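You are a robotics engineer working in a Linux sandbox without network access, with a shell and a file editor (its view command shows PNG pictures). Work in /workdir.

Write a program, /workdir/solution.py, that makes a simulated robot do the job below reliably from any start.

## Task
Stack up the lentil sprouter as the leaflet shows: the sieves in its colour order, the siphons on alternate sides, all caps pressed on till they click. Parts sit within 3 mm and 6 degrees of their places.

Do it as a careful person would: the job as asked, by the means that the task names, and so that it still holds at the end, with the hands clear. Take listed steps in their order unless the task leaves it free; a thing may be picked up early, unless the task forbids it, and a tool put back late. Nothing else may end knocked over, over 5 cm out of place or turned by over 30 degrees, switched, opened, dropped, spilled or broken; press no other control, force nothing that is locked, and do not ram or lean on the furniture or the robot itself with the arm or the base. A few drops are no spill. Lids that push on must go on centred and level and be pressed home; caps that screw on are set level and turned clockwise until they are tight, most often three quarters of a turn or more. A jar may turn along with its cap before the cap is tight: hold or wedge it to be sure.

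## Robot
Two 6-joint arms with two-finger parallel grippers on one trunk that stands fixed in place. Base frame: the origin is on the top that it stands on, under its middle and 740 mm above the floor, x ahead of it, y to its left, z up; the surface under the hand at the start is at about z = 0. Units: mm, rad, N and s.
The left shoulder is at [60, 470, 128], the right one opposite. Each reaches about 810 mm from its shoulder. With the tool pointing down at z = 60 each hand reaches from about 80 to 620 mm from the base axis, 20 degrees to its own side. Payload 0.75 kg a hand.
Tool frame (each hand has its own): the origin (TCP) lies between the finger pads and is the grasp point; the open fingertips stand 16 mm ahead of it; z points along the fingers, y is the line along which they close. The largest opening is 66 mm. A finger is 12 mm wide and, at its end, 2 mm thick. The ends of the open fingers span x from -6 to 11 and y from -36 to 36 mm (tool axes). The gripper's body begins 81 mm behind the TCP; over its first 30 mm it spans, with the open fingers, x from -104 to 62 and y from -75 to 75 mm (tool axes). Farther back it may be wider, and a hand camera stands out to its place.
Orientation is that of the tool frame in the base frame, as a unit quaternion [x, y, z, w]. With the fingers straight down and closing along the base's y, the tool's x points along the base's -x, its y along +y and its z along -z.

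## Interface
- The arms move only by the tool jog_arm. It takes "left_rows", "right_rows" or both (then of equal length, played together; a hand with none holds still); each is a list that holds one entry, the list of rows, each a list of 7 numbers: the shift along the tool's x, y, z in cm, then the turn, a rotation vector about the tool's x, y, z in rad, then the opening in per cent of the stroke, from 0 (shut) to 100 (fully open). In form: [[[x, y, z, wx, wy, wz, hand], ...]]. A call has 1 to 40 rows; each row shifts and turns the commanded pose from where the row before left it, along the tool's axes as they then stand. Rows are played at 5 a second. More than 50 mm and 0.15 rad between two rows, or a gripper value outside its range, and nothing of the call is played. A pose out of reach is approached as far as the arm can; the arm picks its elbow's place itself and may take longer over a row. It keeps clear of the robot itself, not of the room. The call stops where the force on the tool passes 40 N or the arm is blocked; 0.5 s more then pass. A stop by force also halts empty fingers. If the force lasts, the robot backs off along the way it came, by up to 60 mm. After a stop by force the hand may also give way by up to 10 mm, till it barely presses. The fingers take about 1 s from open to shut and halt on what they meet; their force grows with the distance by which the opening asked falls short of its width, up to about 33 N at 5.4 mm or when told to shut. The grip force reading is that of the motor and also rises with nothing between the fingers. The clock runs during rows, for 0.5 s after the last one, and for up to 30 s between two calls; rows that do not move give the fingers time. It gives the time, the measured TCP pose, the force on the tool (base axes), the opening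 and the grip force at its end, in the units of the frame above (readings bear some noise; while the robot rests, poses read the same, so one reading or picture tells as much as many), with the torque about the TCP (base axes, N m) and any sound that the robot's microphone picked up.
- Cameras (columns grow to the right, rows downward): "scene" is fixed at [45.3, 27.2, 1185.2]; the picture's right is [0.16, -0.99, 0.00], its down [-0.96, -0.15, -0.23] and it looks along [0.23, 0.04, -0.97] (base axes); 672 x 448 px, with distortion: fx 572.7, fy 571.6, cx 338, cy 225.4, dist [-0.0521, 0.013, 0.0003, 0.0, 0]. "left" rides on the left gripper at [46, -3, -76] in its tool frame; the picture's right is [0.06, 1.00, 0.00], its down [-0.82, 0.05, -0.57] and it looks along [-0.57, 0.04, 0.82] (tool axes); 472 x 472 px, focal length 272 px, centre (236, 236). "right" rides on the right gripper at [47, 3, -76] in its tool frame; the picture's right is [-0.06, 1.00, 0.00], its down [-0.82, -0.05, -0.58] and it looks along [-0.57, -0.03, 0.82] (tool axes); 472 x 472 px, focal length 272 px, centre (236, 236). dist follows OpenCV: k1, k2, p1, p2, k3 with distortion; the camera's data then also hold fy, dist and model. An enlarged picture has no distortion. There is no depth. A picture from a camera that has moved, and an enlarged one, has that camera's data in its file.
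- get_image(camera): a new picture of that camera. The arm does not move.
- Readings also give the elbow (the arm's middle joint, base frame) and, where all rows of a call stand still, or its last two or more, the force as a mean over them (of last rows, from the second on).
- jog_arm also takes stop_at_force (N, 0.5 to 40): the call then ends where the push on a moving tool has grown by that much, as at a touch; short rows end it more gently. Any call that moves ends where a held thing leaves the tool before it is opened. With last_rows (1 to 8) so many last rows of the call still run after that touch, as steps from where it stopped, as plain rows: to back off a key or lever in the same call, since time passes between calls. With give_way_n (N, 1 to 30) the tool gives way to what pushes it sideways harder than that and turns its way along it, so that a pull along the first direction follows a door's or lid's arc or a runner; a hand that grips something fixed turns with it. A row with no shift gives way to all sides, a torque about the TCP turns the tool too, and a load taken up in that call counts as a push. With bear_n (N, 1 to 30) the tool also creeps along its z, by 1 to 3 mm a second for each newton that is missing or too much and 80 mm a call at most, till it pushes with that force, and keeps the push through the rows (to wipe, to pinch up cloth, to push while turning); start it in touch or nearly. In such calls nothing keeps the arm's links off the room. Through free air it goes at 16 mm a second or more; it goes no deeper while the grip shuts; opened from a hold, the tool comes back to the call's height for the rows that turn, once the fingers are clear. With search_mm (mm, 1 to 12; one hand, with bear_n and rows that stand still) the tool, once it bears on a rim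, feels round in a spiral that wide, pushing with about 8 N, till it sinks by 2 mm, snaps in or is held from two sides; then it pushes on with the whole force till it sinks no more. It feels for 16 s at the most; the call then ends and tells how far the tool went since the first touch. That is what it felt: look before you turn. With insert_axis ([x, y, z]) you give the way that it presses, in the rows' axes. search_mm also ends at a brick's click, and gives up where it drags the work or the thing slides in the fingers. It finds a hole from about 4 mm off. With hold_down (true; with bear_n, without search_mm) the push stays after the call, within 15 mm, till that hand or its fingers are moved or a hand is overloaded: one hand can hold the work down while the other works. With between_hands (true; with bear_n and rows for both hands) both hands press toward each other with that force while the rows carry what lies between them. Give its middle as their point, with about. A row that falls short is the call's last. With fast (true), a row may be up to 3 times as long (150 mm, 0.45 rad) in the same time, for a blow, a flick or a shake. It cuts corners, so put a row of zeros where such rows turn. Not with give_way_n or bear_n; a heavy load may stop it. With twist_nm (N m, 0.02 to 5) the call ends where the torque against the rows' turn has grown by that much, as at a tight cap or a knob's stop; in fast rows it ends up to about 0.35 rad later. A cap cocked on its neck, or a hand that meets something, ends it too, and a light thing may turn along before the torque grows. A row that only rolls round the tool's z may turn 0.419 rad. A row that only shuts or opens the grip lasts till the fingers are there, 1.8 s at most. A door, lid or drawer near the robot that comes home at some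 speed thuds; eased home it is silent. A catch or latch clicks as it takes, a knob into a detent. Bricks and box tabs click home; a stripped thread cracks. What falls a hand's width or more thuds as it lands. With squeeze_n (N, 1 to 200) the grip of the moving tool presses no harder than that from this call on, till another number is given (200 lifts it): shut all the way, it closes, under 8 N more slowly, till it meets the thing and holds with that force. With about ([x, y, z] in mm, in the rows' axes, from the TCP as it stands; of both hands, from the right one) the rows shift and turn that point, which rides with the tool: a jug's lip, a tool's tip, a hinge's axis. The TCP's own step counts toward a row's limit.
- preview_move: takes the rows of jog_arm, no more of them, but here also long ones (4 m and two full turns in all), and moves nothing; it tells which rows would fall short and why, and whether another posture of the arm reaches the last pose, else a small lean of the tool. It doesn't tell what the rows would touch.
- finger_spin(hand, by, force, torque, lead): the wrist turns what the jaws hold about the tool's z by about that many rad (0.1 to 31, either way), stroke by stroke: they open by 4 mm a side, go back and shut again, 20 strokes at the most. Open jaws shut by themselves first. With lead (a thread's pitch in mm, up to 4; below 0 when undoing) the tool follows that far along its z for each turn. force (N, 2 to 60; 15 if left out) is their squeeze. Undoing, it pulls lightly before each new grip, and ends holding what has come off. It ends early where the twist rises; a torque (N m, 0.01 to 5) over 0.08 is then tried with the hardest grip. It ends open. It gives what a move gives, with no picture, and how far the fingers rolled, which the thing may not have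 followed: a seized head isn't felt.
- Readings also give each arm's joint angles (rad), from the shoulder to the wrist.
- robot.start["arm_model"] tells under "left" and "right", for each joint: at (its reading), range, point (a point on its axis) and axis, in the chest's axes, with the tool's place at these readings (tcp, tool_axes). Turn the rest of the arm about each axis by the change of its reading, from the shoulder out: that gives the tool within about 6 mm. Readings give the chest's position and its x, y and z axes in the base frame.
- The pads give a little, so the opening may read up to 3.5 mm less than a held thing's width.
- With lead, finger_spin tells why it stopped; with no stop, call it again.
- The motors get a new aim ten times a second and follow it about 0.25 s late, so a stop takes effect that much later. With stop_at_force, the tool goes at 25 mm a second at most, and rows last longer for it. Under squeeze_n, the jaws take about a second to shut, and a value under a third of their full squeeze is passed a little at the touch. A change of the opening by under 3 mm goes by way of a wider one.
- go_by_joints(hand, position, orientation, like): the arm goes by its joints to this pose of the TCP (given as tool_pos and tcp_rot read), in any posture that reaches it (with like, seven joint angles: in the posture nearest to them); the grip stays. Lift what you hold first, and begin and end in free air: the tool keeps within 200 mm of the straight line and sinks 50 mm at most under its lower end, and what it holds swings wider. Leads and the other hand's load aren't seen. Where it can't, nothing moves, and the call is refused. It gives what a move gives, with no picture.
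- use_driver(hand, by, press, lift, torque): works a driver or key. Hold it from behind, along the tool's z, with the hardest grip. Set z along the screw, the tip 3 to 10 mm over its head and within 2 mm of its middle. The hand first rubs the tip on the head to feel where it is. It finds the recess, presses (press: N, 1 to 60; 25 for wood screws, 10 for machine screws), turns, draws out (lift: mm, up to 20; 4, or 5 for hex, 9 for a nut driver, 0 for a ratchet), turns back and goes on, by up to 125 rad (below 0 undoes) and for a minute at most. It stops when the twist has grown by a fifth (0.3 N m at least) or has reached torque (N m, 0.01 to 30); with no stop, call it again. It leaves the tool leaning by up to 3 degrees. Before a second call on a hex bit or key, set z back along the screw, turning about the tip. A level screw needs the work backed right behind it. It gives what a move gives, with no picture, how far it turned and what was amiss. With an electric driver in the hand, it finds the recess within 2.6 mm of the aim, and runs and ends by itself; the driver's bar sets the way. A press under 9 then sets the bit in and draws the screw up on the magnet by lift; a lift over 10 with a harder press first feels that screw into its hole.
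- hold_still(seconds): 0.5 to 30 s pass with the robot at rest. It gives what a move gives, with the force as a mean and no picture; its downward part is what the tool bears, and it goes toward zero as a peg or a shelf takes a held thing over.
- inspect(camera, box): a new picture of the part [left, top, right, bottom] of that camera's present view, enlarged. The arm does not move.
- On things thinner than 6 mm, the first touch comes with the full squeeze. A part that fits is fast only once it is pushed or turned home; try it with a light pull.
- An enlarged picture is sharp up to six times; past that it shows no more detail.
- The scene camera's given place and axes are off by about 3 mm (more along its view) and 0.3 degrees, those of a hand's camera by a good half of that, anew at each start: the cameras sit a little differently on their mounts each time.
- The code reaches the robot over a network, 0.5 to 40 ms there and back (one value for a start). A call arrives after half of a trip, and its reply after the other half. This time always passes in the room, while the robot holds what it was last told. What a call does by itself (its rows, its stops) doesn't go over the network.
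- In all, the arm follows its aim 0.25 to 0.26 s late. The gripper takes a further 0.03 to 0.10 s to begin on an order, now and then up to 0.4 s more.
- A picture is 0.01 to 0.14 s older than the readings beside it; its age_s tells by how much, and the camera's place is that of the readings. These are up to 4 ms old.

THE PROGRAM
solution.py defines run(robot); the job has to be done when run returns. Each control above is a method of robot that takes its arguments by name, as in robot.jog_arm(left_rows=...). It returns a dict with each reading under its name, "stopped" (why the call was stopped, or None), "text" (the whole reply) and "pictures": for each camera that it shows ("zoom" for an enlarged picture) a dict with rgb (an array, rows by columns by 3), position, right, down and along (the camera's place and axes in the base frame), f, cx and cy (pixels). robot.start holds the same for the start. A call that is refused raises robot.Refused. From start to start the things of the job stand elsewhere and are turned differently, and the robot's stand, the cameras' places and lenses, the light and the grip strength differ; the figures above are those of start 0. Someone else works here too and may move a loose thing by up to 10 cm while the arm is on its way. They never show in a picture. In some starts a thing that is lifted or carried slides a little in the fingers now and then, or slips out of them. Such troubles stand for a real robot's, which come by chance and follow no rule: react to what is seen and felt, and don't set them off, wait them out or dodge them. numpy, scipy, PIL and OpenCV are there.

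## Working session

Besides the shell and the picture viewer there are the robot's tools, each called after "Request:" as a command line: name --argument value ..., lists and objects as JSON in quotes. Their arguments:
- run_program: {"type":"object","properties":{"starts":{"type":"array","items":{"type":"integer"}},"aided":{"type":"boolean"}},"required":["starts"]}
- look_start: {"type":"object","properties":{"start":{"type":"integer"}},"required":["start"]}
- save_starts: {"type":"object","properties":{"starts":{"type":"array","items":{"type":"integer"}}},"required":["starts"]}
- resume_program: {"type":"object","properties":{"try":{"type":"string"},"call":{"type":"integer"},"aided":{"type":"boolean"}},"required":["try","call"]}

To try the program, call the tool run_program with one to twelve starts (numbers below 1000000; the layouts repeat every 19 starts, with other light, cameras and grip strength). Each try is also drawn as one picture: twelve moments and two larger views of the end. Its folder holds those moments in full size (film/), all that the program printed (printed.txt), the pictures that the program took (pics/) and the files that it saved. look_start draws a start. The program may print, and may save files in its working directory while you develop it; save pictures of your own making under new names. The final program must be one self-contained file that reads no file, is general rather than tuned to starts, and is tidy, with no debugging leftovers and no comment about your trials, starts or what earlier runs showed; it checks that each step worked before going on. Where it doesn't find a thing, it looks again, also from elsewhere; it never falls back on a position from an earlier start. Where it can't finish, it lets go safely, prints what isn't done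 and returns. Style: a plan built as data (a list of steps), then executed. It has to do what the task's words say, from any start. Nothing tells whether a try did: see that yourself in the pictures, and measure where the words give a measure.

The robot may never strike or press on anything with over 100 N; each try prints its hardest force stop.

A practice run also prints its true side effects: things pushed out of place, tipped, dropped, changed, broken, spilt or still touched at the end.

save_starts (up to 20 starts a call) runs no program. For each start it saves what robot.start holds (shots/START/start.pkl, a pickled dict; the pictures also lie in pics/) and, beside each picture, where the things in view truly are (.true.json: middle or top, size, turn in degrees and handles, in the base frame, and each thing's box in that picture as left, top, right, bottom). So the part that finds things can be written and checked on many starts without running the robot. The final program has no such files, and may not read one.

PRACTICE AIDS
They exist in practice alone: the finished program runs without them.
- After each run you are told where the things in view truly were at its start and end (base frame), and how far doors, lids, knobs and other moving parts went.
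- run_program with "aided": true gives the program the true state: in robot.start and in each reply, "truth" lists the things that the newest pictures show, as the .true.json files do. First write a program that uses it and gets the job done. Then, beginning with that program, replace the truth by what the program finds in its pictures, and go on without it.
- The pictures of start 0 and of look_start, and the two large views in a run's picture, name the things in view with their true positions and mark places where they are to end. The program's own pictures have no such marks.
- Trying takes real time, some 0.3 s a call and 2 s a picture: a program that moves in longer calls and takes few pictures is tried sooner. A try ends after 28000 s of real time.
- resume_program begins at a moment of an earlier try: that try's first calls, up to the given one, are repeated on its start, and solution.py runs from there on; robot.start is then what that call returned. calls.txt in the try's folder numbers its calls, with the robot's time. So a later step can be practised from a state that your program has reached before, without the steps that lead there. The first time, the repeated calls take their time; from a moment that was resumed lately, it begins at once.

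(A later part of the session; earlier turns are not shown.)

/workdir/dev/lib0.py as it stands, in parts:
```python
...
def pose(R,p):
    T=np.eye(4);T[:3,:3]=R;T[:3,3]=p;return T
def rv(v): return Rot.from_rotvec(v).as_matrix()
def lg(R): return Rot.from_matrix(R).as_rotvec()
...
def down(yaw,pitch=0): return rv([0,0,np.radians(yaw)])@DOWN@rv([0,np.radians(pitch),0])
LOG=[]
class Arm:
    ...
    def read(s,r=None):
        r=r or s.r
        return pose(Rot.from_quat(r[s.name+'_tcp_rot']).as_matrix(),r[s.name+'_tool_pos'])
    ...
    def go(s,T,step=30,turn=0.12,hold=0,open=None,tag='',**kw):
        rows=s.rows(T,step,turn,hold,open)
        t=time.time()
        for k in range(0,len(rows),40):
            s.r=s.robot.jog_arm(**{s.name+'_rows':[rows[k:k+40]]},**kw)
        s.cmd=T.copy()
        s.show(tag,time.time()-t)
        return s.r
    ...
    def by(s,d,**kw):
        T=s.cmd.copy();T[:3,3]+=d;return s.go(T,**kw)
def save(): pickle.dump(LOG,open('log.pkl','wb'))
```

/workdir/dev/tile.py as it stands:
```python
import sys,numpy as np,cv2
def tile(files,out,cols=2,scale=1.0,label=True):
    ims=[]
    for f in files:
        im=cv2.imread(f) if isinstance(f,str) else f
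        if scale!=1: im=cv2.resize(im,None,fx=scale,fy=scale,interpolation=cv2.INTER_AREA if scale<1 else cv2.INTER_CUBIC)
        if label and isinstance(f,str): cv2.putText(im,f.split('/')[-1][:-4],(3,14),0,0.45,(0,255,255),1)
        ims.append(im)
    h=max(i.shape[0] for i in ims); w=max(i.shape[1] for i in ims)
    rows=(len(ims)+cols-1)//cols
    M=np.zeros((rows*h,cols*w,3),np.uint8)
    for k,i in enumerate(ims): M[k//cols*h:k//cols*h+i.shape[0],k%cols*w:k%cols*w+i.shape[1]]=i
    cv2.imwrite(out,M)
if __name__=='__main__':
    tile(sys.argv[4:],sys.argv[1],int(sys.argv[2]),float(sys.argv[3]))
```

View /workdir/view/a.png

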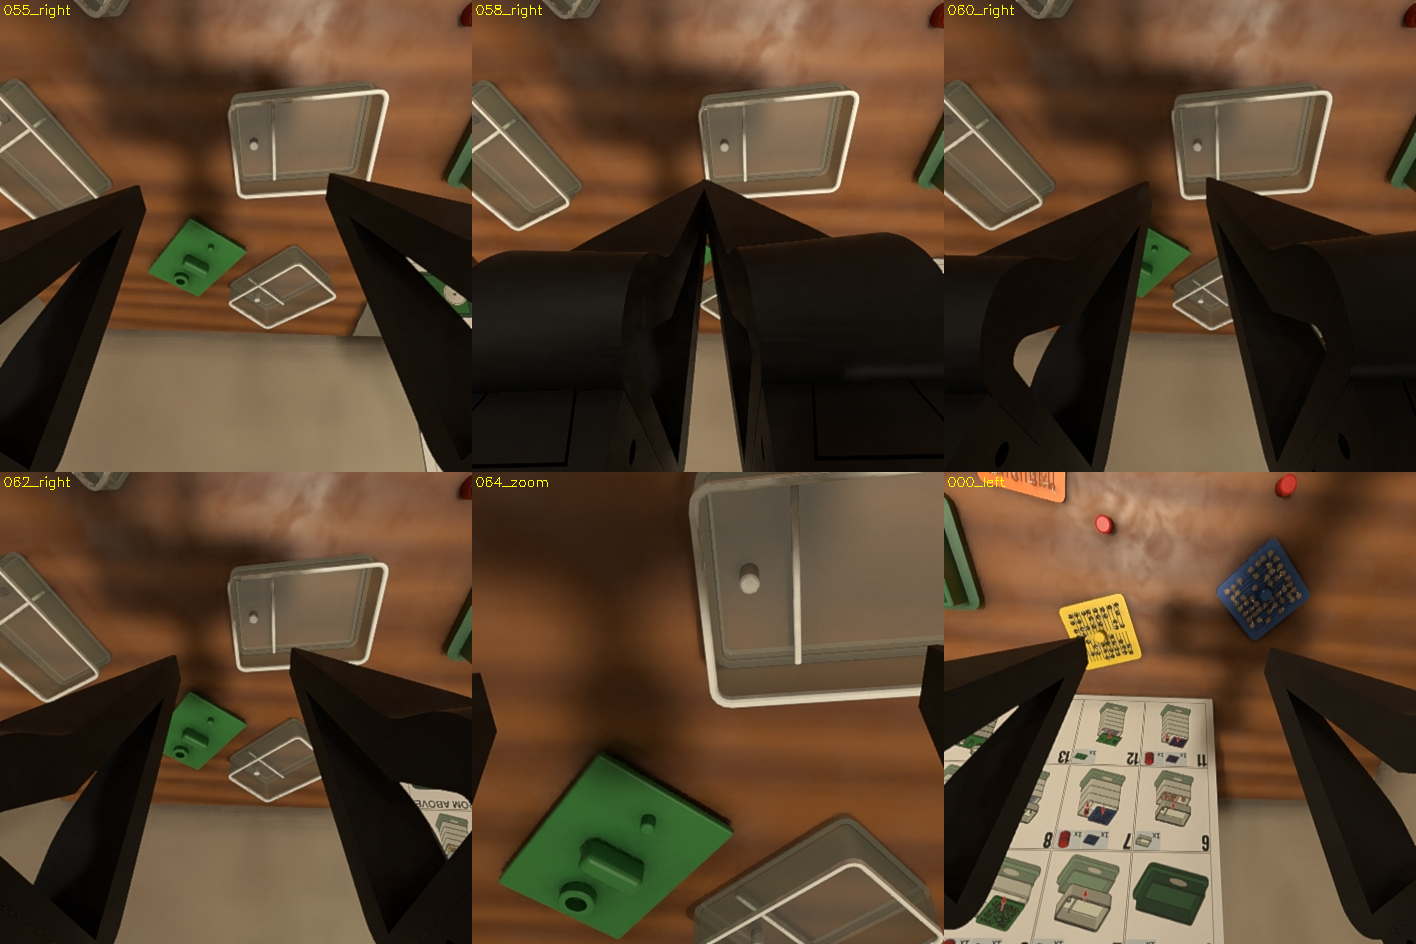

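```bash
cd /workdir; cat >> dev/lib0.py <<'E'
def proj(p,X):
    d=np.asarray(X,float)-p['position'];z=d@p['along']
    x,y=d@p['right']/z,d@p['down']/z
    if 'dist' in p:
        k=p['dist'];r2=x*x+y*y;g=1+k[0]*r2+k[1]*r2*r2;x,y=x*g,y*g
    return np.array([p['cx']+p['f']*x,p['cy']+p.get('fy',p['f'])*y]),z
def zoom(robot,X,size):
    p=robot.start['pictures']['scene'];u,z=proj(p,X);h=max(size*p['f']/z/2,20)
    try: return robot.inspect(camera='scene',box=[float(max(0,u[0]-1.5*h)),float(max(0,u[1]-h)),float(min(672,u[0]+1.5*h)),float(min(448,u[1]+h))])
    except robot.Refused as e: print('refused',e)
def things(robot,name): return [t for t in robot.start['truth'] if name in t['name']]
E
cat > dev/e2.py <<'E'
def run(robot):
    R=Arm(robot,'right');L=Arm(robot,'left')
    lid=things(robot,'lid')[0];trays=things(robot,'tray')
    tray=min(trays,key=lambda t:t['centre'][1]-0.3*t['centre'][0])
    zoom(robot,lid['centre'],100);zoom(robot,tray['centre'],110);zoom(robot,things(robot,'pan')[0]['centre'],120);zoom(robot,things(robot,'funnel')[0]['centre'],60)
    zoom(robot,things(robot,'orange')[0]['centre'],60)
    zoom(robot,max(trays,key=lambda t:t['centre'][0])['centre'],110)
    for t,off,z in ((lid,0,32),(tray,58.5,42)):
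        a=np.radians(t['yaw']);u=np.array([np.cos(a),np.sin(a),0]);yaw=(t['yaw']-90+90)%180-90
        c=np.array(t['centre'])-u*off;c[2]=150
        R.go(pose(down(yaw),c),open=70,tag='over');robot.get_image(camera='right')
        c[2]=z+45;R.go(pose(down(yaw),c),tag='near');robot.get_image(camera='right')
        c[2]=z;R.go(pose(down(yaw),c),step=10,tag='at');robot.get_image(camera='right')
        R.by([0,0,0],open=0,hold=2,tag='shut');robot.get_image(camera='right')
        zoom(robot,c,80)
        R.by([0,0,150],tag='up');robot.get_image(camera='right')
        T=R.cmd.copy()
        zoom(robot,R.read()[:3,3]+u*off,130)
        R.go(pose(rv([np.radians(-60),0,0])@T[:3,:3],[400,-500,300]),tag='show')
        cen=lambda:R.read()[:3,3]+R.read()[:3,:3]@(T[:3,:3].T@(u*off+[0,0,-20]))
        zoom(robot,cen(),130)
        R.go(pose(rv([np.radians(-20),0,0])@T[:3,:3],[400,-500,300]),tag='show')
        zoom(robot,cen(),110)
        R.go(T,tag='back');robot.get_image(camera='right')
        R.by([0,0,-150],step=15,tag='down');R.by([0,0,0],open=70);R.by([0,0,150],tag='up')
    save()
E
cat dev/lib0.py dev/e2.py > solution.py
```

```text
(no output)
```

Request:
run_program --starts '[13]' --aided true

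```text
start 13: the program crashed; ended at 0 s after 0 calls; force stops 0; side effects: none; picture: runs/005_start13/film.png
truly, at the start (base frame, mm): 
truly, at the end (base frame, mm): 
Traceback (most recent call last):
  File "solution.py", line 54, in run
    lid=things(robot,'lid')[0];trays=things(robot,'tray')
        ~~~~~~~~~~~~~~~~~~~^^^
IndexError: list index out of range
```

```bash
cd /workdir; d=$(ls -d runs/* | tail -1); cat $d/printed.txt | cut -c1-200; python3 dev/tile.py view/a.png 2 1 $(ls $d/pics/*zoom.png | head -6); python3 dev/tile.py view/b.png 2 1 $(ls $d/pics/*zoom.png | tail -8); python3 dev/tile.py view/c.png 4 0.8 $(ls $d/pics/*right.png | tail -12)
```

```text
Traceback (most recent call last):
  File "solution.py", line 54, in run
    lid=things(robot,'lid')[0];trays=things(robot,'tray')
        ~~~~~~~~~~~~~~~~~~~^^^
IndexError: list index out of rangels: cannot access 'runs/005_start13/pics/*zoom.png': No such file or directory
Traceback (most recent call last):
  File "/workdir/dev/tile.py", line 15, in <module>
    tile(sys.argv[4:],sys.argv[1],int(sys.argv[2]),float(sys.argv[3]))
    ~~~~^^^^^^^^^^^^^^^^^^^^^^^^^^^^^^^^^^^^^^^^^^^^^^^^^^^^^^^^^^^^^^
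  File "/workdir/dev/tile.py", line 9, in tile
    h=max(i.shape[0] for i in ims); w=max(i.shape[1] for i in ims)
ValueError: max() iterable argument is empty
ls: cannot access 'runs/005_start13/pics/*zoom.png': No such file or directory
Traceback (most recent call last):
  File "/workdir/dev/tile.py", line 15, in <module>
    tile(sys.argv[4:],sys.argv[1],int(sys.argv[2]),float(sys.argv[3]))
    ~~~~^^^^^^^^^^^^^^^^^^^^^^^^^^^^^^^^^^^^^^^^^^^^^^^^^^^^^^^^^^^^^^
  File "/workdir/dev/tile.py", line 9, in tile
    h=max(i.shape[0] for i in ims); w=max(i.shape[1] for i in ims)
ValueError: max() iterable argument is empty
```

View /workdir/view/a.png

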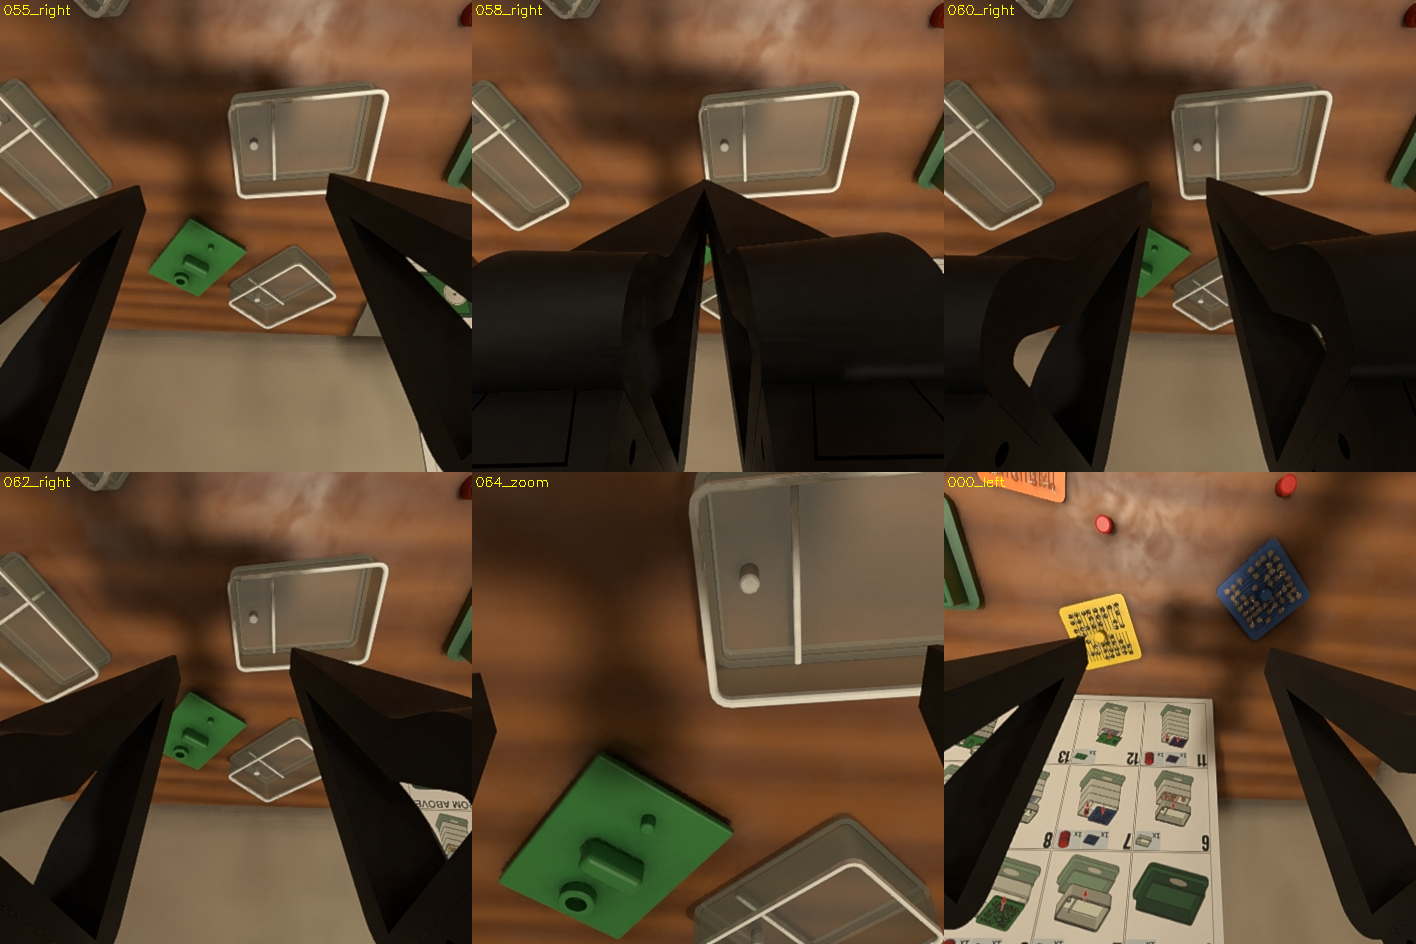

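View /workdir/view/b.png

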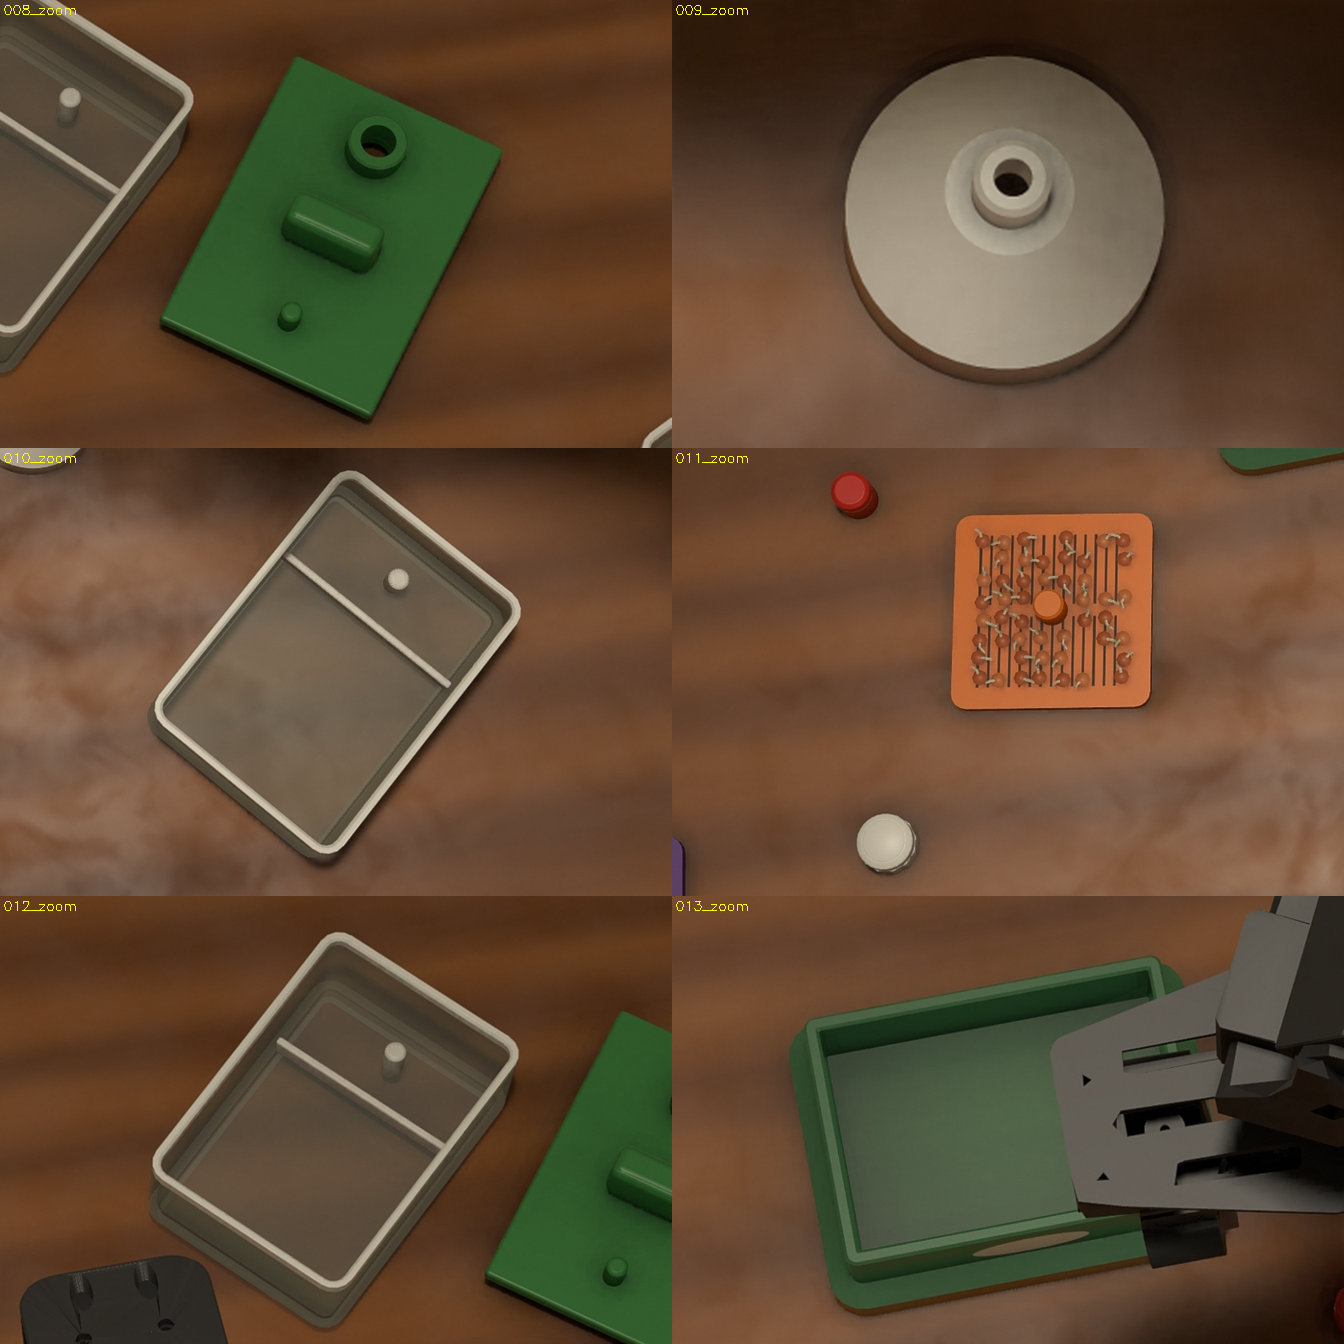

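View /workdir/view/c.png

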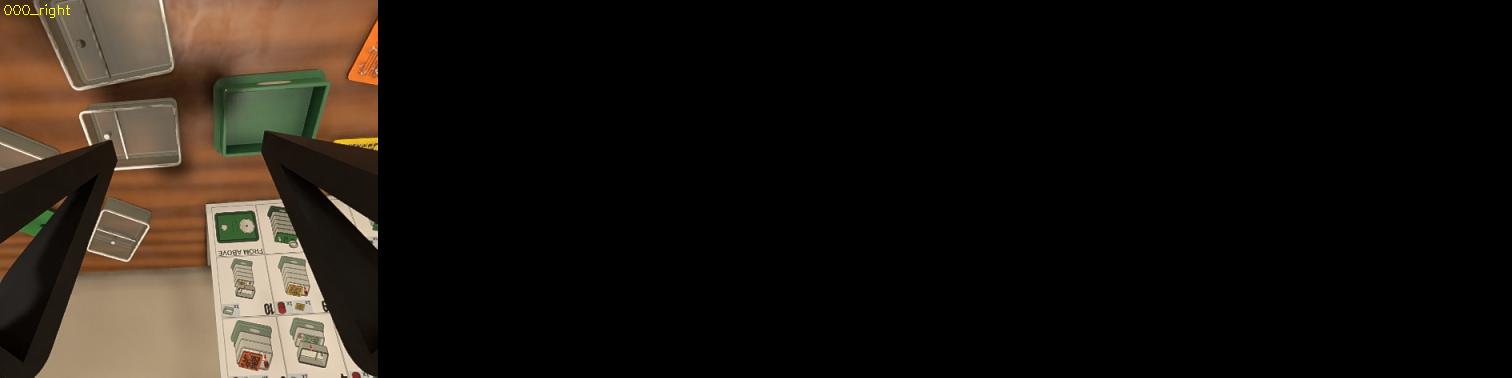

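```bash
cd /workdir; cat >> dev/lib0.py <<'E'
def back(p,u,z):
    x,y=(u[0]-p['cx'])/p['f'],(u[1]-p['cy'])/p.get('fy',p['f'])
    if 'dist' in p:
        x0,y0=x,y;k=p['dist']
        for i in range(5):
            r2=x*x+y*y;g=1+k[0]*r2+k[1]*r2*r2;x,y=x0/g,y0/g
    d=p['along']+x*p['right']+y*p['down'];return p['position']+d*(z-p['position'][2])/d[2]
E
python3 - <<'E'
s=open('dev/e2.py').read()
a=s.index("    lid=things");b=s.index("    for t,off,z")
s=s[:a]+'''    p=robot.start['pictures']['scene']
    def quad(px,z):
        P=np.array([back(p,(u-672,v),z) for u,v in px]);d=P[2]+P[3]-P[0]-P[1]
        return dict(centre=P.mean(0),yaw=np.degrees(np.arctan2(d[1],d[0])))
    tray=quad([(1102,287),(1163,289),(1168,334),(1102,331)],40);lid=quad([(1189,302),(1244,304),(1254,352),(1192,349)],10)
    print(tray,lid)
    zoom(robot,lid['centre'],90);zoom(robot,tray['centre'],110)
    for u,z,s in (((1003-672,228),20,110),((929-672,240),20,60),((950-672,214),8,60),((1170-672,262),20,100),((835-672,214),8,60)): zoom(robot,back(p,u,z),s)
'''+s[b:]
open('dev/e2.py','w').write(s)
E
cat dev/lib0.py dev/e2.py > solution.py
```

```text
(no output)
```

Request:
run_program --starts '[13]' --aided true

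```text
start 13: the program ran to its end; ended at 42 s after 49 calls; force stops 0; side effects: none; picture: runs/006_start13/film.png
truly, at the start (base frame, mm): 
truly, at the end (base frame, mm): 

near r t4.8 rt0.8 p [ 552.3 -430.    82.7] e [2.94 0.83 5.7 ] [ 1.01 -0.6   0.13] F [3.3, 0.7, 3.6] g 46.2 0.0 None 
at r t6.4 rt0.9 p [ 551.6 -430.1   38.1] e [2.24 0.73 6.1 ] [ 0.97 -0.71  0.02] F [4.1, 0.2, 4.0] g 46.2 0.0 None 
shut r t8.0 rt1.1 p [ 551.1 -429.3   36.2] e [1.74 1.53 4.2 ] [ 0.83 -0.41 -0.2 ] F [3.0, 0.1, 7.0] g 13.1 32.1 None 
up r t9.6 rt1.2 p [ 550.  -429.2  162.1] e [  0.64   1.63 -19.9 ] [0.65 2.2  0.13] F [-2.2, 0.0, -6.2] g 13.0 32.4 None 
show r t12.2 rt1.8 p [ 405.2 -501.3  292.9] e [ 5.2 -1.3 -7.1] [1.3  0.85 0.29] F [10.3, 3.1, 1.9] g 13.0 31.4 None 
show r t14.0 rt1.4 p [ 401.6 -500.7  288.8] e [  1.6  -0.7 -11.2] [ 0.25  1.84 -0.04] F [-0.7, 0.2, -6.4] g 13.0 32.1 None 
back r t16.0 rt1.7 p [ 546.9 -431.4  182.5] e [-2.46 -0.57  0.5 ] [0.55 0.53 0.27] F [-15.1, 0.0, -5.3] g 13.0 32.1 None 
down r t18.6 rt2.5 p [ 551.6 -430.6   37.1] e [2.24 0.23 5.1 ] [ 0.83 -0.41 -0.09] F [4.6, 0.1, 5.7] g 13.0 31.8 None 
 r t20.2 rt1.3 p [ 551.8 -430.5   36.9] e [2.44 0.33 4.9 ] [ 0.93 -0.45 -0.09] F [4.4, 0.9, 0.7] g 46.1 0.0 None 
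up r t21.7 rt0.8 p [ 550.1 -430.4  164.2] e [  0.74   0.43 -17.8 ] [0.8  2.27 0.02] F [-1.8, -0.5, -6.5] g 46.1 0.1 None 
over r t23.3 rt0.7 p [ 465.4 -331.2  143.2] e [ 2.27 -0.79 -6.8 ] [ 0.48  1.17 -0.04] F [12.7, 4.0, 2.3] g 46.1 0.0 None 
near r t24.5 rt0.6 p [ 465.7 -330.2   94.5] e [2.57 0.21 7.5 ] [ 1.11 -0.7  -0.07] F [2.6, 1.3, 4.3] g 46.1 0.1 None 
at r t26.1 rt0.8 p [ 465.2 -329.9   48.9] e [2.07 0.51 6.9 ] [ 0.96 -0.77 -0.07] F [3.4, 1.0, 4.7] g 46.1 0.0 None 
shut r t27.8 rt1.0 p [ 464.1 -330.1   46.4] e [0.97 0.31 4.4 ] [ 0.77 -0.23 -0.07] F [3.4, -0.1, 6.2] g 2.3 32.2 None 
up r t29.5 rt1.2 p [ 463.2 -329.9  178.2] e [  0.07   0.51 -13.8 ] [0.17 1.74 0.18] F [-1.1, 0.7, -6.8] g 1.7 31.6 None 
show r t31.9 rt2.0 p [ 405.4 -495.4  291.7] e [ 5.4  4.6 -8.3] [1.23 0.51 0.4 ] F [11.0, 3.5, 2.6] g 1.7 32.1 None 
show r t33.7 rt1.1 p [ 400.5 -500.4  288.7] e [  0.5  -0.4 -11.3] [0.57 1.88 0.19] F [-0.1, 0.7, -5.2] g 1.7 32.3 None 
back r t36.0 rt1.5 p [ 458.9 -332.9  192.5] e [-4.23 -2.49  0.5 ] [ 0.32  0.26 -0.07] F [-9.8, -3.9, -5.3] g 2.3 31.8 None 
down r t38.6 rt1.8 p [ 466.2 -330.    50.3] e [3.07 0.41 8.3 ] [ 0.78 -0.6  -0.04] F [2.3, 0.8, 4.5] g 2.3 32.0 None 
 r t40.3 rt1.0 p [ 466.2 -330.    49.8] e [3.07 0.41 7.8 ] [ 0.78 -0.6  -0.04] F [4.3, 1.6, 1.3] g 46.4 0.2 None 
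up r t41.9 rt0.8 p [ 462.2 -330.9  179.6] e [ -0.93  -0.49 -12.4 ] [0.11 1.52 0.07] F [-1.1, -1.0, -6.3] g 46.4 0.1 None
```

```bash
cd /workdir; d=$(ls -d runs/* | tail -1); cat $d/printed.txt | cut -c1-200; rm view/[abc].png; python3 dev/tile.py view/a.png 2 1 $(ls $d/pics/*zoom.png | head -7 | sed 2d); python3 dev/tile.py view/b.png 2 0.8 $(ls $d/pics/*zoom.png | tail -8); python3 dev/tile.py view/c.png 4 0.7 $(ls $d/pics/*right.png | tail -12)
```

```text
{'centre': array([ 430.5 , -378.97,   40.  ]), 'yaw': np.float64(-123.89483747837617)} {'centre': array([ 549.36, -430.83,   10.  ]), 'yaw': np.float64(-128.81146221666754)}
over r t3.7 rt1.6 p [ 548.8 -429.9  150.1] e [-0.56  0.93  0.1 ] [0.98 0.02 0.13] F [-15.4, -1.2, -4.8] g 46.2 0.1 None 
near r t4.8 rt0.8 p [ 552.3 -430.    82.7] e [2.94 0.83 5.7 ] [ 1.01 -0.6   0.13] F [3.3, 0.7, 3.6] g 46.2 0.0 None 
at r t6.4 rt0.9 p [ 551.6 -430.1   38.1] e [2.24 0.73 6.1 ] [ 0.97 -0.71  0.02] F [4.1, 0.2, 4.0] g 46.2 0.0 None 
shut r t8.0 rt1.1 p [ 551.1 -429.3   36.2] e [1.74 1.53 4.2 ] [ 0.83 -0.41 -0.2 ] F [3.0, 0.1, 7.0] g 13.1 32.1 None 
up r t9.6 rt1.2 p [ 550.  -429.2  162.1] e [  0.64   1.63 -19.9 ] [0.65 2.2  0.13] F [-2.2, 0.0, -6.2] g 13.0 32.4 None 
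show r t12.2 rt1.8 p [ 405.2 -501.3  292.9] e [ 5.2 -1.3 -7.1] [1.3  0.85 0.29] F [10.3, 3.1, 1.9] g 13.0 31.4 None 
show r t14.0 rt1.4 p [ 401.6 -500.7  288.8] e [  1.6  -0.7 -11.2] [ 0.25  1.84 -0.04] F [-0.7, 0.2, -6.4] g 13.0 32.1 None 
back r t16.0 rt1.7 p [ 546.9 -431.4  182.5] e [-2.46 -0.57  0.5 ] [0.55 0.53 0.27] F [-15.1, 0.0, -5.3] g 13.0 32.1 None 
down r t18.6 rt2.5 p [ 551.6 -430.6   37.1] e [2.24 0.23 5.1 ] [ 0.83 -0.41 -0.09] F [4.6, 0.1, 5.7] g 13.0 31.8 None 
 r t20.2 rt1.3 p [ 551.8 -430.5   36.9] e [2.44 0.33 4.9 ] [ 0.93 -0.45 -0.09] F [4.4, 0.9, 0.7] g 46.1 0.0 None 
up r t21.7 rt0.8 p [ 550.1 -430.4  164.2] e [  0.74   0.43 -17.8 ] [0.8  2.27 0.02] F [-1.8, -0.5, -6.5] g 46.1 0.1 None 
over r t23.3 rt0.7 p [ 465.4 -331.2  143.2] e [ 2.27 -0.79 -6.8 ] [ 0.48  1.17 -0.04] F [12.7, 4.0, 2.3] g 46.1 0.0 None 
near r t24.5 rt0.6 p [ 465.7 -330.2   94.5] e [2.57 0.21 7.5 ] [ 1.11 -0.7  -0.07] F [2.6, 1.3, 4.3] g 46.1 0.1 None 
at r t26.1 rt0.8 p [ 465.2 -329.9   48.9] e [2.07 0.51 6.9 ] [ 0.96 -0.77 -0.07] F [3.4, 1.0, 4.7] g 46.1 0.0 None 
shut r t27.8 rt1.0 p [ 464.1 -330.1   46.4] e [0.97 0.31 4.4 ] [ 0.77 -0.23 -0.07] F [3.4, -0.1, 6.2] g 2.3 32.2 None 
up r t29.5 rt1.2 p [ 463.2 -329.9  178.2] e [  0.07   0.51 -13.8 ] [0.17 1.74 0.18] F [-1.1, 0.7, -6.8] g 1.7 31.6 None 
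show r t31.9 rt2.0 p [ 405.4 -495.4  291.7] e [ 5.4  4.6 -8.3] [1.23 0.51 0.4 ] F [11.0, 3.5, 2.6] g 1.7 32.1 None 
show r t33.7 rt1.1 p [ 400.5 -500.4  288.7] e [  0.5  -0.4 -11.3] [0.57 1.88 0.19] F [-0.1, 0.7, -5.2] g 1.7 32.3 None 
back r t36.0 rt1.5 p [ 458.9 -332.9  192.5] e [-4.23 -2.49  0.5 ] [ 0.32  0.26 -0.07] F [-9.8, -3.9, -5.3] g 2.3 31.8 None 
down r t38.6 rt1.8 p [ 466.2 -330.    50.3] e [3.07 0.41 8.3 ] [ 0.78 -0.6  -0.04] F [2.3, 0.8, 4.5] g 2.3 32.0 None 
 r t40.3 rt1.0 p [ 466.2 -330.    49.8] e [3.07 0.41 7.8 ] [ 0.78 -0.6  -0.04] F [4.3, 1.6, 1.3] g 46.4 0.2 None 
up r t41.9 rt0.8 p [ 462.2 -330.9  179.6] e [ -0.93  -0.49 -12.4 ] [0.11 1.52 0.07] F [-1.1, -1.0, -6.3] g 46.4 0.1 None 
```

View /workdir/view/a.png

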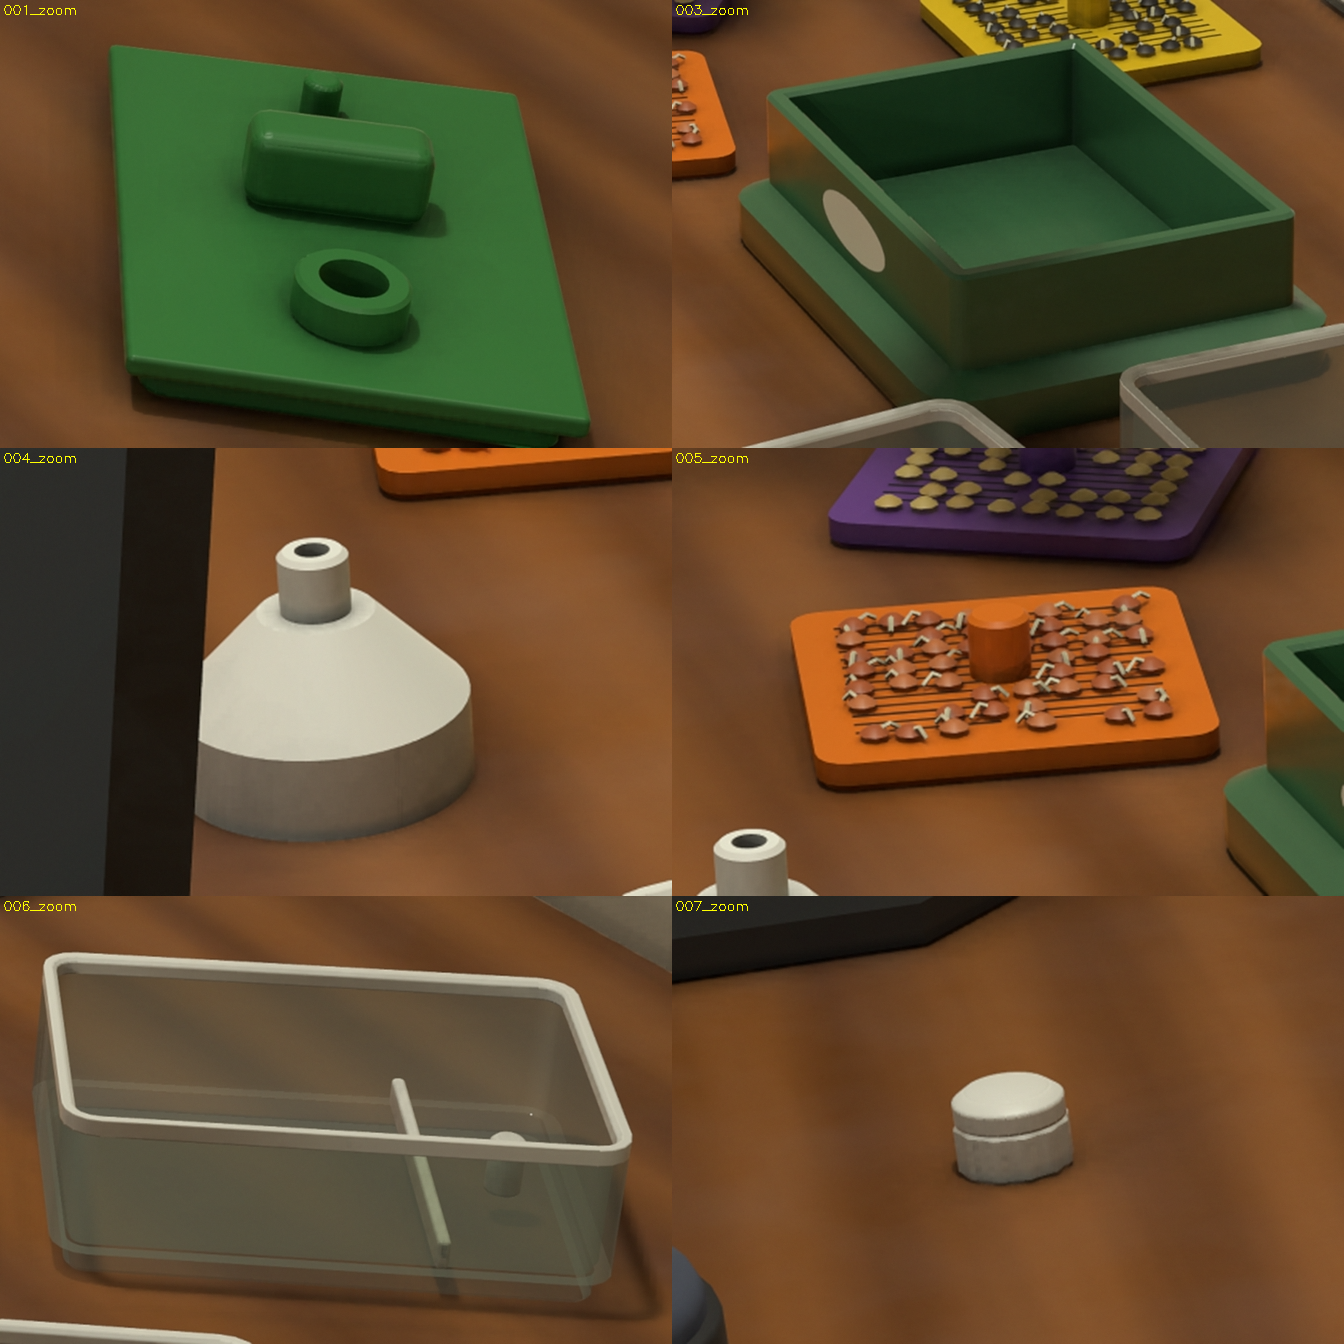

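View /workdir/view/b.png

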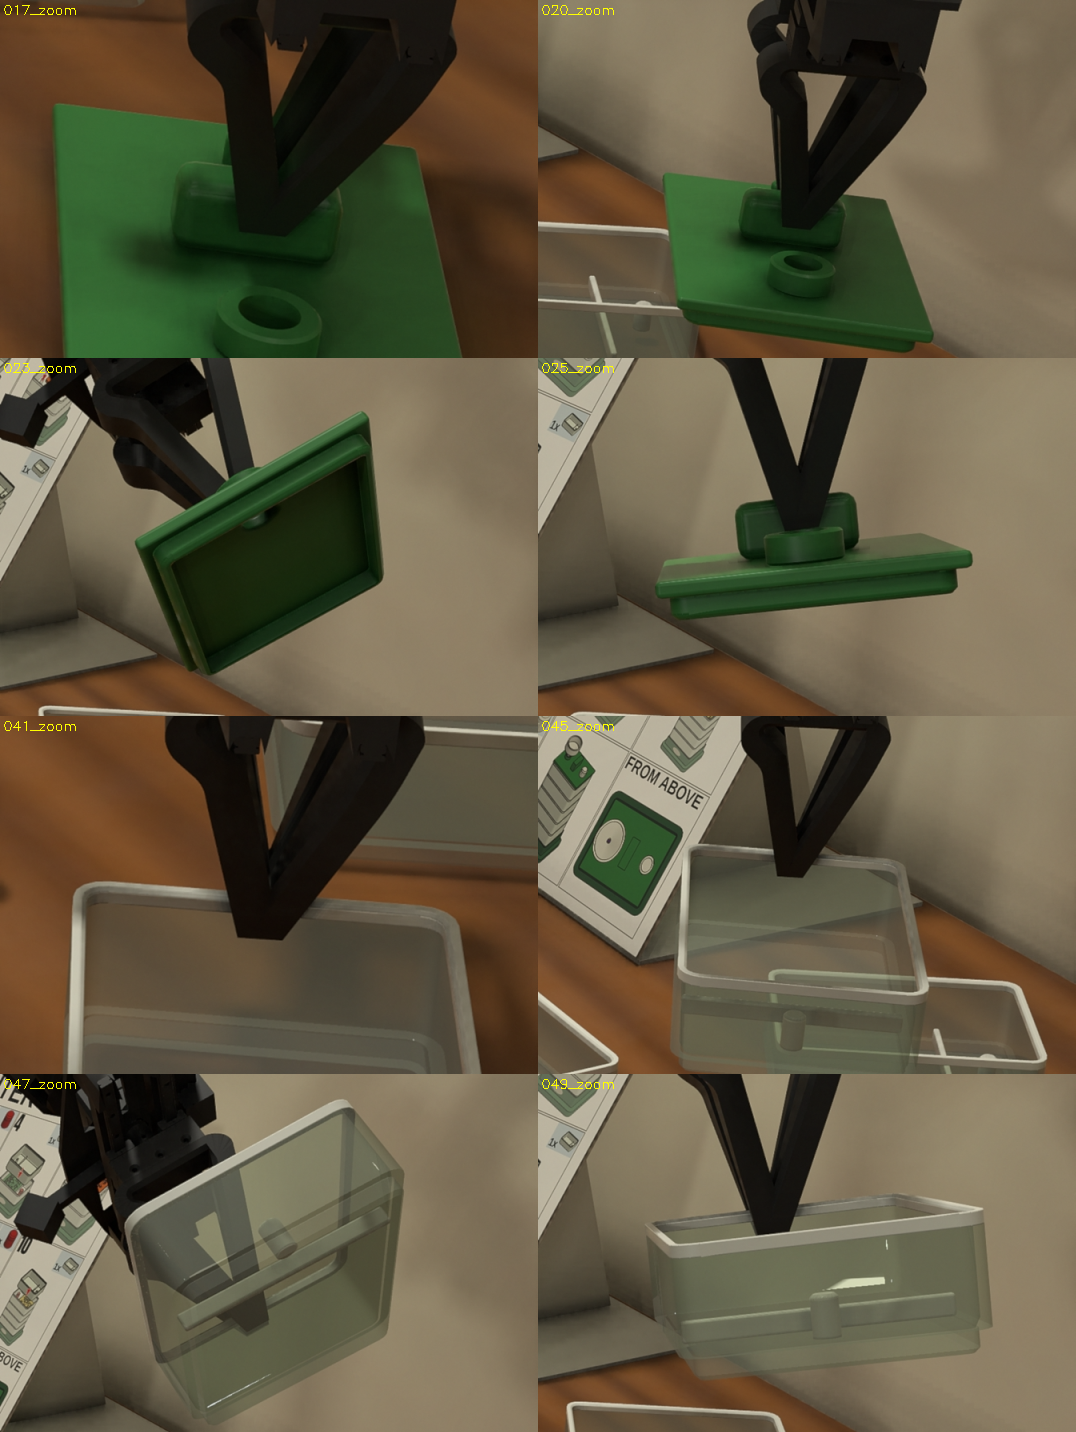

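View /workdir/view/c.png

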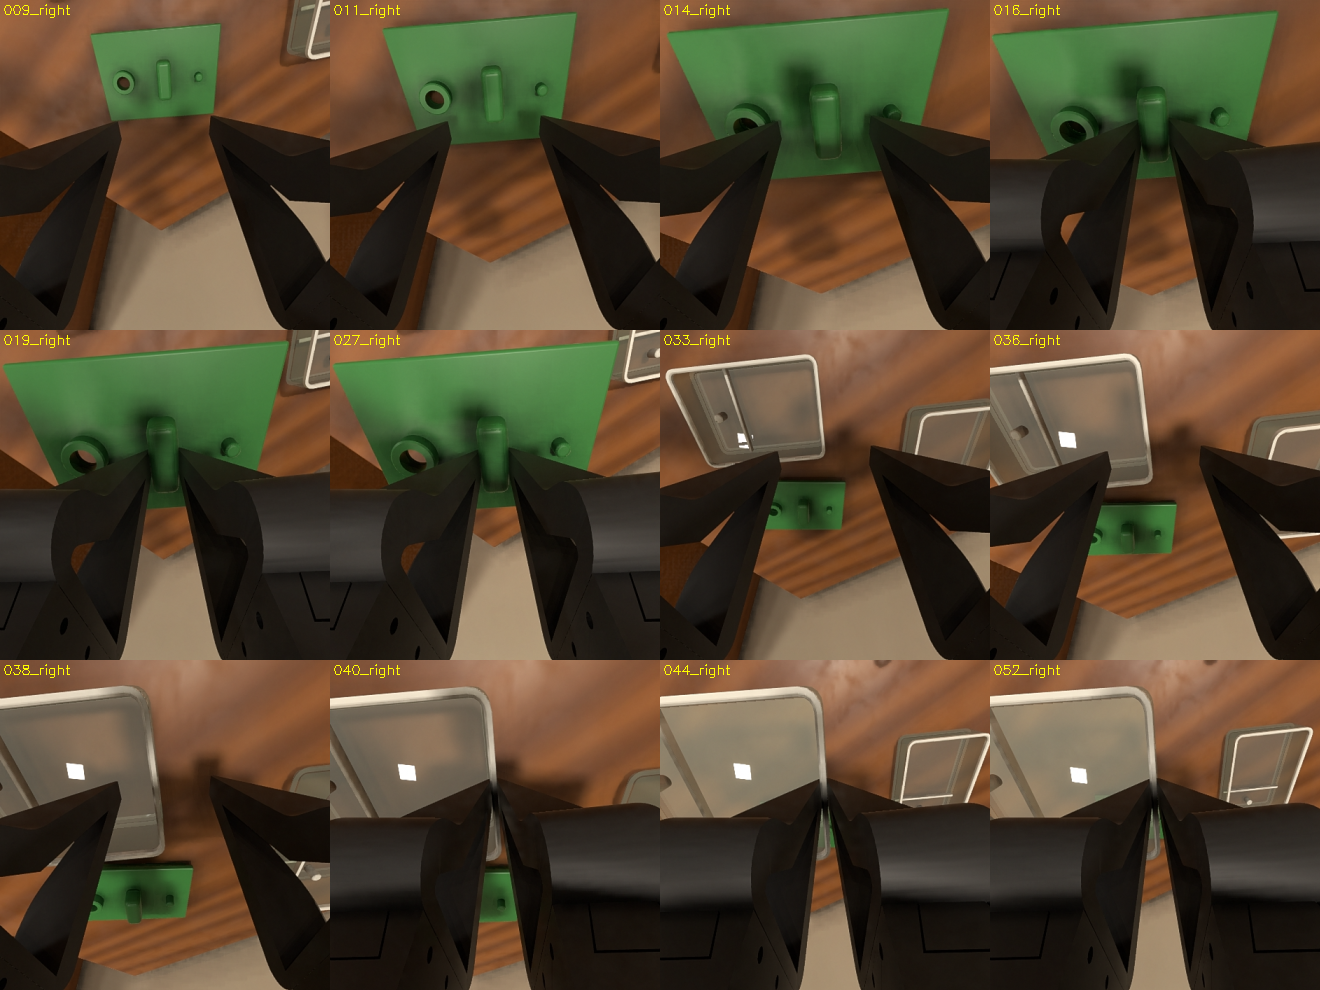

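```bash
cd /workdir; cat > dev/kin1.py <<'E'
import sys;sys.path.insert(0,'dev')
from lib0 import *
def zero_model(m):
    idx=[0,1,3,4,5,6]
    P=np.array(m['point'])[idx];A=np.array(m['axis'])[idx];q=np.array(m['at'])[idx]
    T=np.eye(4);P0=[];A0=[]
    for p,a,qq in zip(P,A,q):
        P0.append(T[:3,:3]@p+T[:3,3]);A0.append(T[:3,:3]@a)
        R=rv(-qq*a/np.linalg.norm(a));T=T@pose(R,p-R@p)
    return np.array(P0),np.array(A0),T@pose(np.array(m['tool_axes']).T,m['tcp'])
np.set_printoptions(precision=4)
for i in (1,7):
  s=pickle.load(open(f'shots/{i}/start.pkl','rb'))
  for h in ('left','right'):
    P,A,T=zero_model(s['arm_model'][h]);print(h);print(np.hstack([P,A]));print(T[:3])
E
python3 dev/kin1.py
```

```text
left
[[ 60.     470.     -48.       0.       0.      -1.    ]
 [ 60.     470.       0.       0.0001   1.       0.    ]
 [119.5529 470.0236 300.0719   0.0001   1.       0.    ]
 [119.6311 470.0022 500.077   -0.0001  -0.      -1.    ]
 [119.6226 469.9915 600.0949   0.0001   1.      -0.    ]
 [119.6717 470.0149 704.8008   0.      -0.0001  -1.    ]]
[[  1.       0.0009  -0.0008 119.5026]
 [ -0.0009   1.       0.0001 469.9982]
 [  0.0008  -0.       1.     799.8041]]
right
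[[  60.     -470.      -48.        0.        0.        1.    ]
 [  60.     -470.        0.        0.0001    1.        0.    ]
 [ 119.5026 -470.0352  300.0274    0.0001    1.       -0.    ]
 [ 119.4944 -469.9946  500.0123    0.        0.        1.    ]
 [ 119.5312 -469.9742  600.1088    0.0001    1.        0.    ]
 [ 119.5544 -470.0139  704.8131    0.0001   -0.        1.    ]]
[[   1.       -0.0006   -0.0007  119.5585]
 [   0.0006    1.       -0.     -469.9778]
 [   0.0007   -0.0001    1.      799.8167]]
left
[[ 60.     470.     -48.       0.       0.      -1.    ]
 [ 60.     470.      -0.      -0.       1.       0.    ]
 [119.5335 470.0408 300.0051  -0.       1.       0.    ]
 [119.5367 470.0503 500.0193  -0.      -0.      -1.0001]
 [119.4929 470.0228 600.07    -0.0001   1.      -0.    ]
 [119.5423 470.0814 704.8796  -0.      -0.      -1.    ]]
[[  1.       0.0006  -0.0008 119.5171]
 [ -0.0007   1.       0.     470.0526]
 [  0.0008  -0.       1.     799.8872]]
right
[[  60.     -470.      -48.        0.        0.        1.    ]
 [  60.     -470.        0.        0.0001    1.0001    0.    ]
 [ 119.5077 -469.9991  300.0691    0.0001    1.0001   -0.    ]
 [ 119.4757 -470.0289  500.0382   -0.0001    0.        1.    ]
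 [ 119.4714 -470.0202  600.0653    0.0001    1.       -0.    ]
 [ 119.4602 -469.9746  704.7764   -0.0002   -0.        1.    ]]
[[   1.       -0.0007   -0.001   119.3618]
 [   0.0007    1.       -0.     -469.9813]
 [   0.0009    0.        1.      799.7858]]
```

```bash
cd /workdir; cat >> dev/lib0.py <<'E'
AX=np.array([[0,0,1],[0,1,0],[0,1,0],[0,0,1],[0,1,0],[0,0,1.]])
LINK=np.array([[0,0,0],[59.55,0,300],[0,0,200],[0,0,100],[0,0,104.8],[0,0,95.]])
SH={'left':np.array([60,470,128.]),'right':np.array([60,-470,128.])}
SG={'left':np.array([-1,1,1,-1,1,-1.]),'right':np.ones(6)}
def fk(h,q,jac=False):
    R=np.eye(3);p=SH[h].copy();P=[];A=[]
    for a,l,qq in zip(AX,LINK,q):
        P.append(p);A.append(R@a);R=R@rv(a*qq);p=p+R@l
    if jac:
        P=np.array(P);A=np.array(A);return pose(R,p),np.vstack([np.cross(A,p-P).T,A.T]),P,A
    return pose(R,p)
def ik(h,T):
    w=T[:3,3]-199.8*T[:3,2]-SH[h];q1=np.arctan2(w[1],w[0]);r=np.hypot(w[0],w[1]);d=np.hypot(r,w[2])
    a=np.hypot(59.55,300);b=300;o=np.arctan2(59.55,300)
    e=np.arccos(np.clip((d*d-a*a-b*b)/(2*a*b),-1,1))
    q2=np.arctan2(r,w[2])-np.arctan2(b*np.sin(e),a+b*np.cos(e))-o;q3=e+o
    M=(rv([0,0,q1])@rv([0,q2+q3,0])).T@T[:3,:3]
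    return np.array([q1,q2,q3,np.arctan2(M[1,2],M[0,2]),np.arccos(M[2,2]),np.arctan2(M[2,1],-M[2,0])])
def qread(h,r):
    q=np.array(r[h+'_joint angles'])[[0,1,3,4,5,6]]*SG[h]
    T,J,_,_=fk(h,q,True)
    e=np.r_[(np.array(r[h+'_tool_pos'])-T[:3,3])/0.08,lg(Rot.from_quat(r[h+'_tcp_rot']).as_matrix()@T[:3,:3].T)/0.0007,np.zeros(6)]
    A=np.vstack([J[:3]/0.08,J[3:]/0.0007,np.eye(6)/0.0005])
    return q+np.linalg.lstsq(A,e,rcond=None)[0]
E
cat > dev/e3.py <<'E'
def run(robot):
    import builtins
    R=Arm(robot,'right');L=Arm(robot,'left');rng=np.random.default_rng(1)
    Arm.show=lambda s,tag,dt=0:LOG.append((tag,s.name,s.cmd.copy(),{k:v for k,v in s.r.items() if k not in('pictures','truth')}))
    home={'left':pose(down(0),[330,470,280]),'right':pose(down(0),[330,-470,280])}
    R.go(home['right']);L.go(home['left'])
    robot.get_image(camera='scene')
    for t in robot.start['truth']:
        if 'cap' not in t['name']: zoom(robot,t['centre'],170)
    for A,sg in ((R,-1),(L,1)):
        for i in range(45):
            while 1:
                p=np.array([rng.uniform(170,480),sg*rng.uniform(-80,450),rng.uniform(110,260)])
                b=np.degrees(np.arctan2(p[1]-sg*470,p[0]-60))
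                T=pose(rv(rng.normal(0,0.1,3))@down(b+rng.uniform(-110,110)),p);q=ik(A.name,T)
                if p[0]>420 and p[1]>-100: continue
                if np.hypot(p[0],p[1])>260 and q[2]>0.45 and np.hypot(p[0]-60,p[1]-sg*470)>230: break
            d=rng.choice([-1,1],6)*np.array([.025,.05,.07,.06,.06,.06])
            A.go(fk(A.name,q-d),tag='pre');A.go(T,step=12,turn=.05,hold=1,tag='at');r=robot.get_image(camera=A.name)
            LOG[-1][3]['pic']=r['pictures'][A.name]
        if A is R:
          for p in ([390,40,150],[300,-250,150]):
            T=pose(down(0),p);q=ik(A.name,T);A.go(T,tag='pre')
            for j in range(6):
                st=[.002,.004,.005,.005,.005,.005][j]
                for k in [8,7,6,5,4,3,2,1,0,-1,-2,-3,-4,-5,-6,-5,-4,-3,-2,-1,0,1,2,3,4,0]:
                    A.go(fk(A.name,q+np.eye(6)[j]*k*st),tag=f'j{j}')
        A.go(home[A.name])
    LOG.append(robot.start['truth']);save()
E
cat dev/lib0.py dev/e3.py > solution.py
```

```text
(no output)
```

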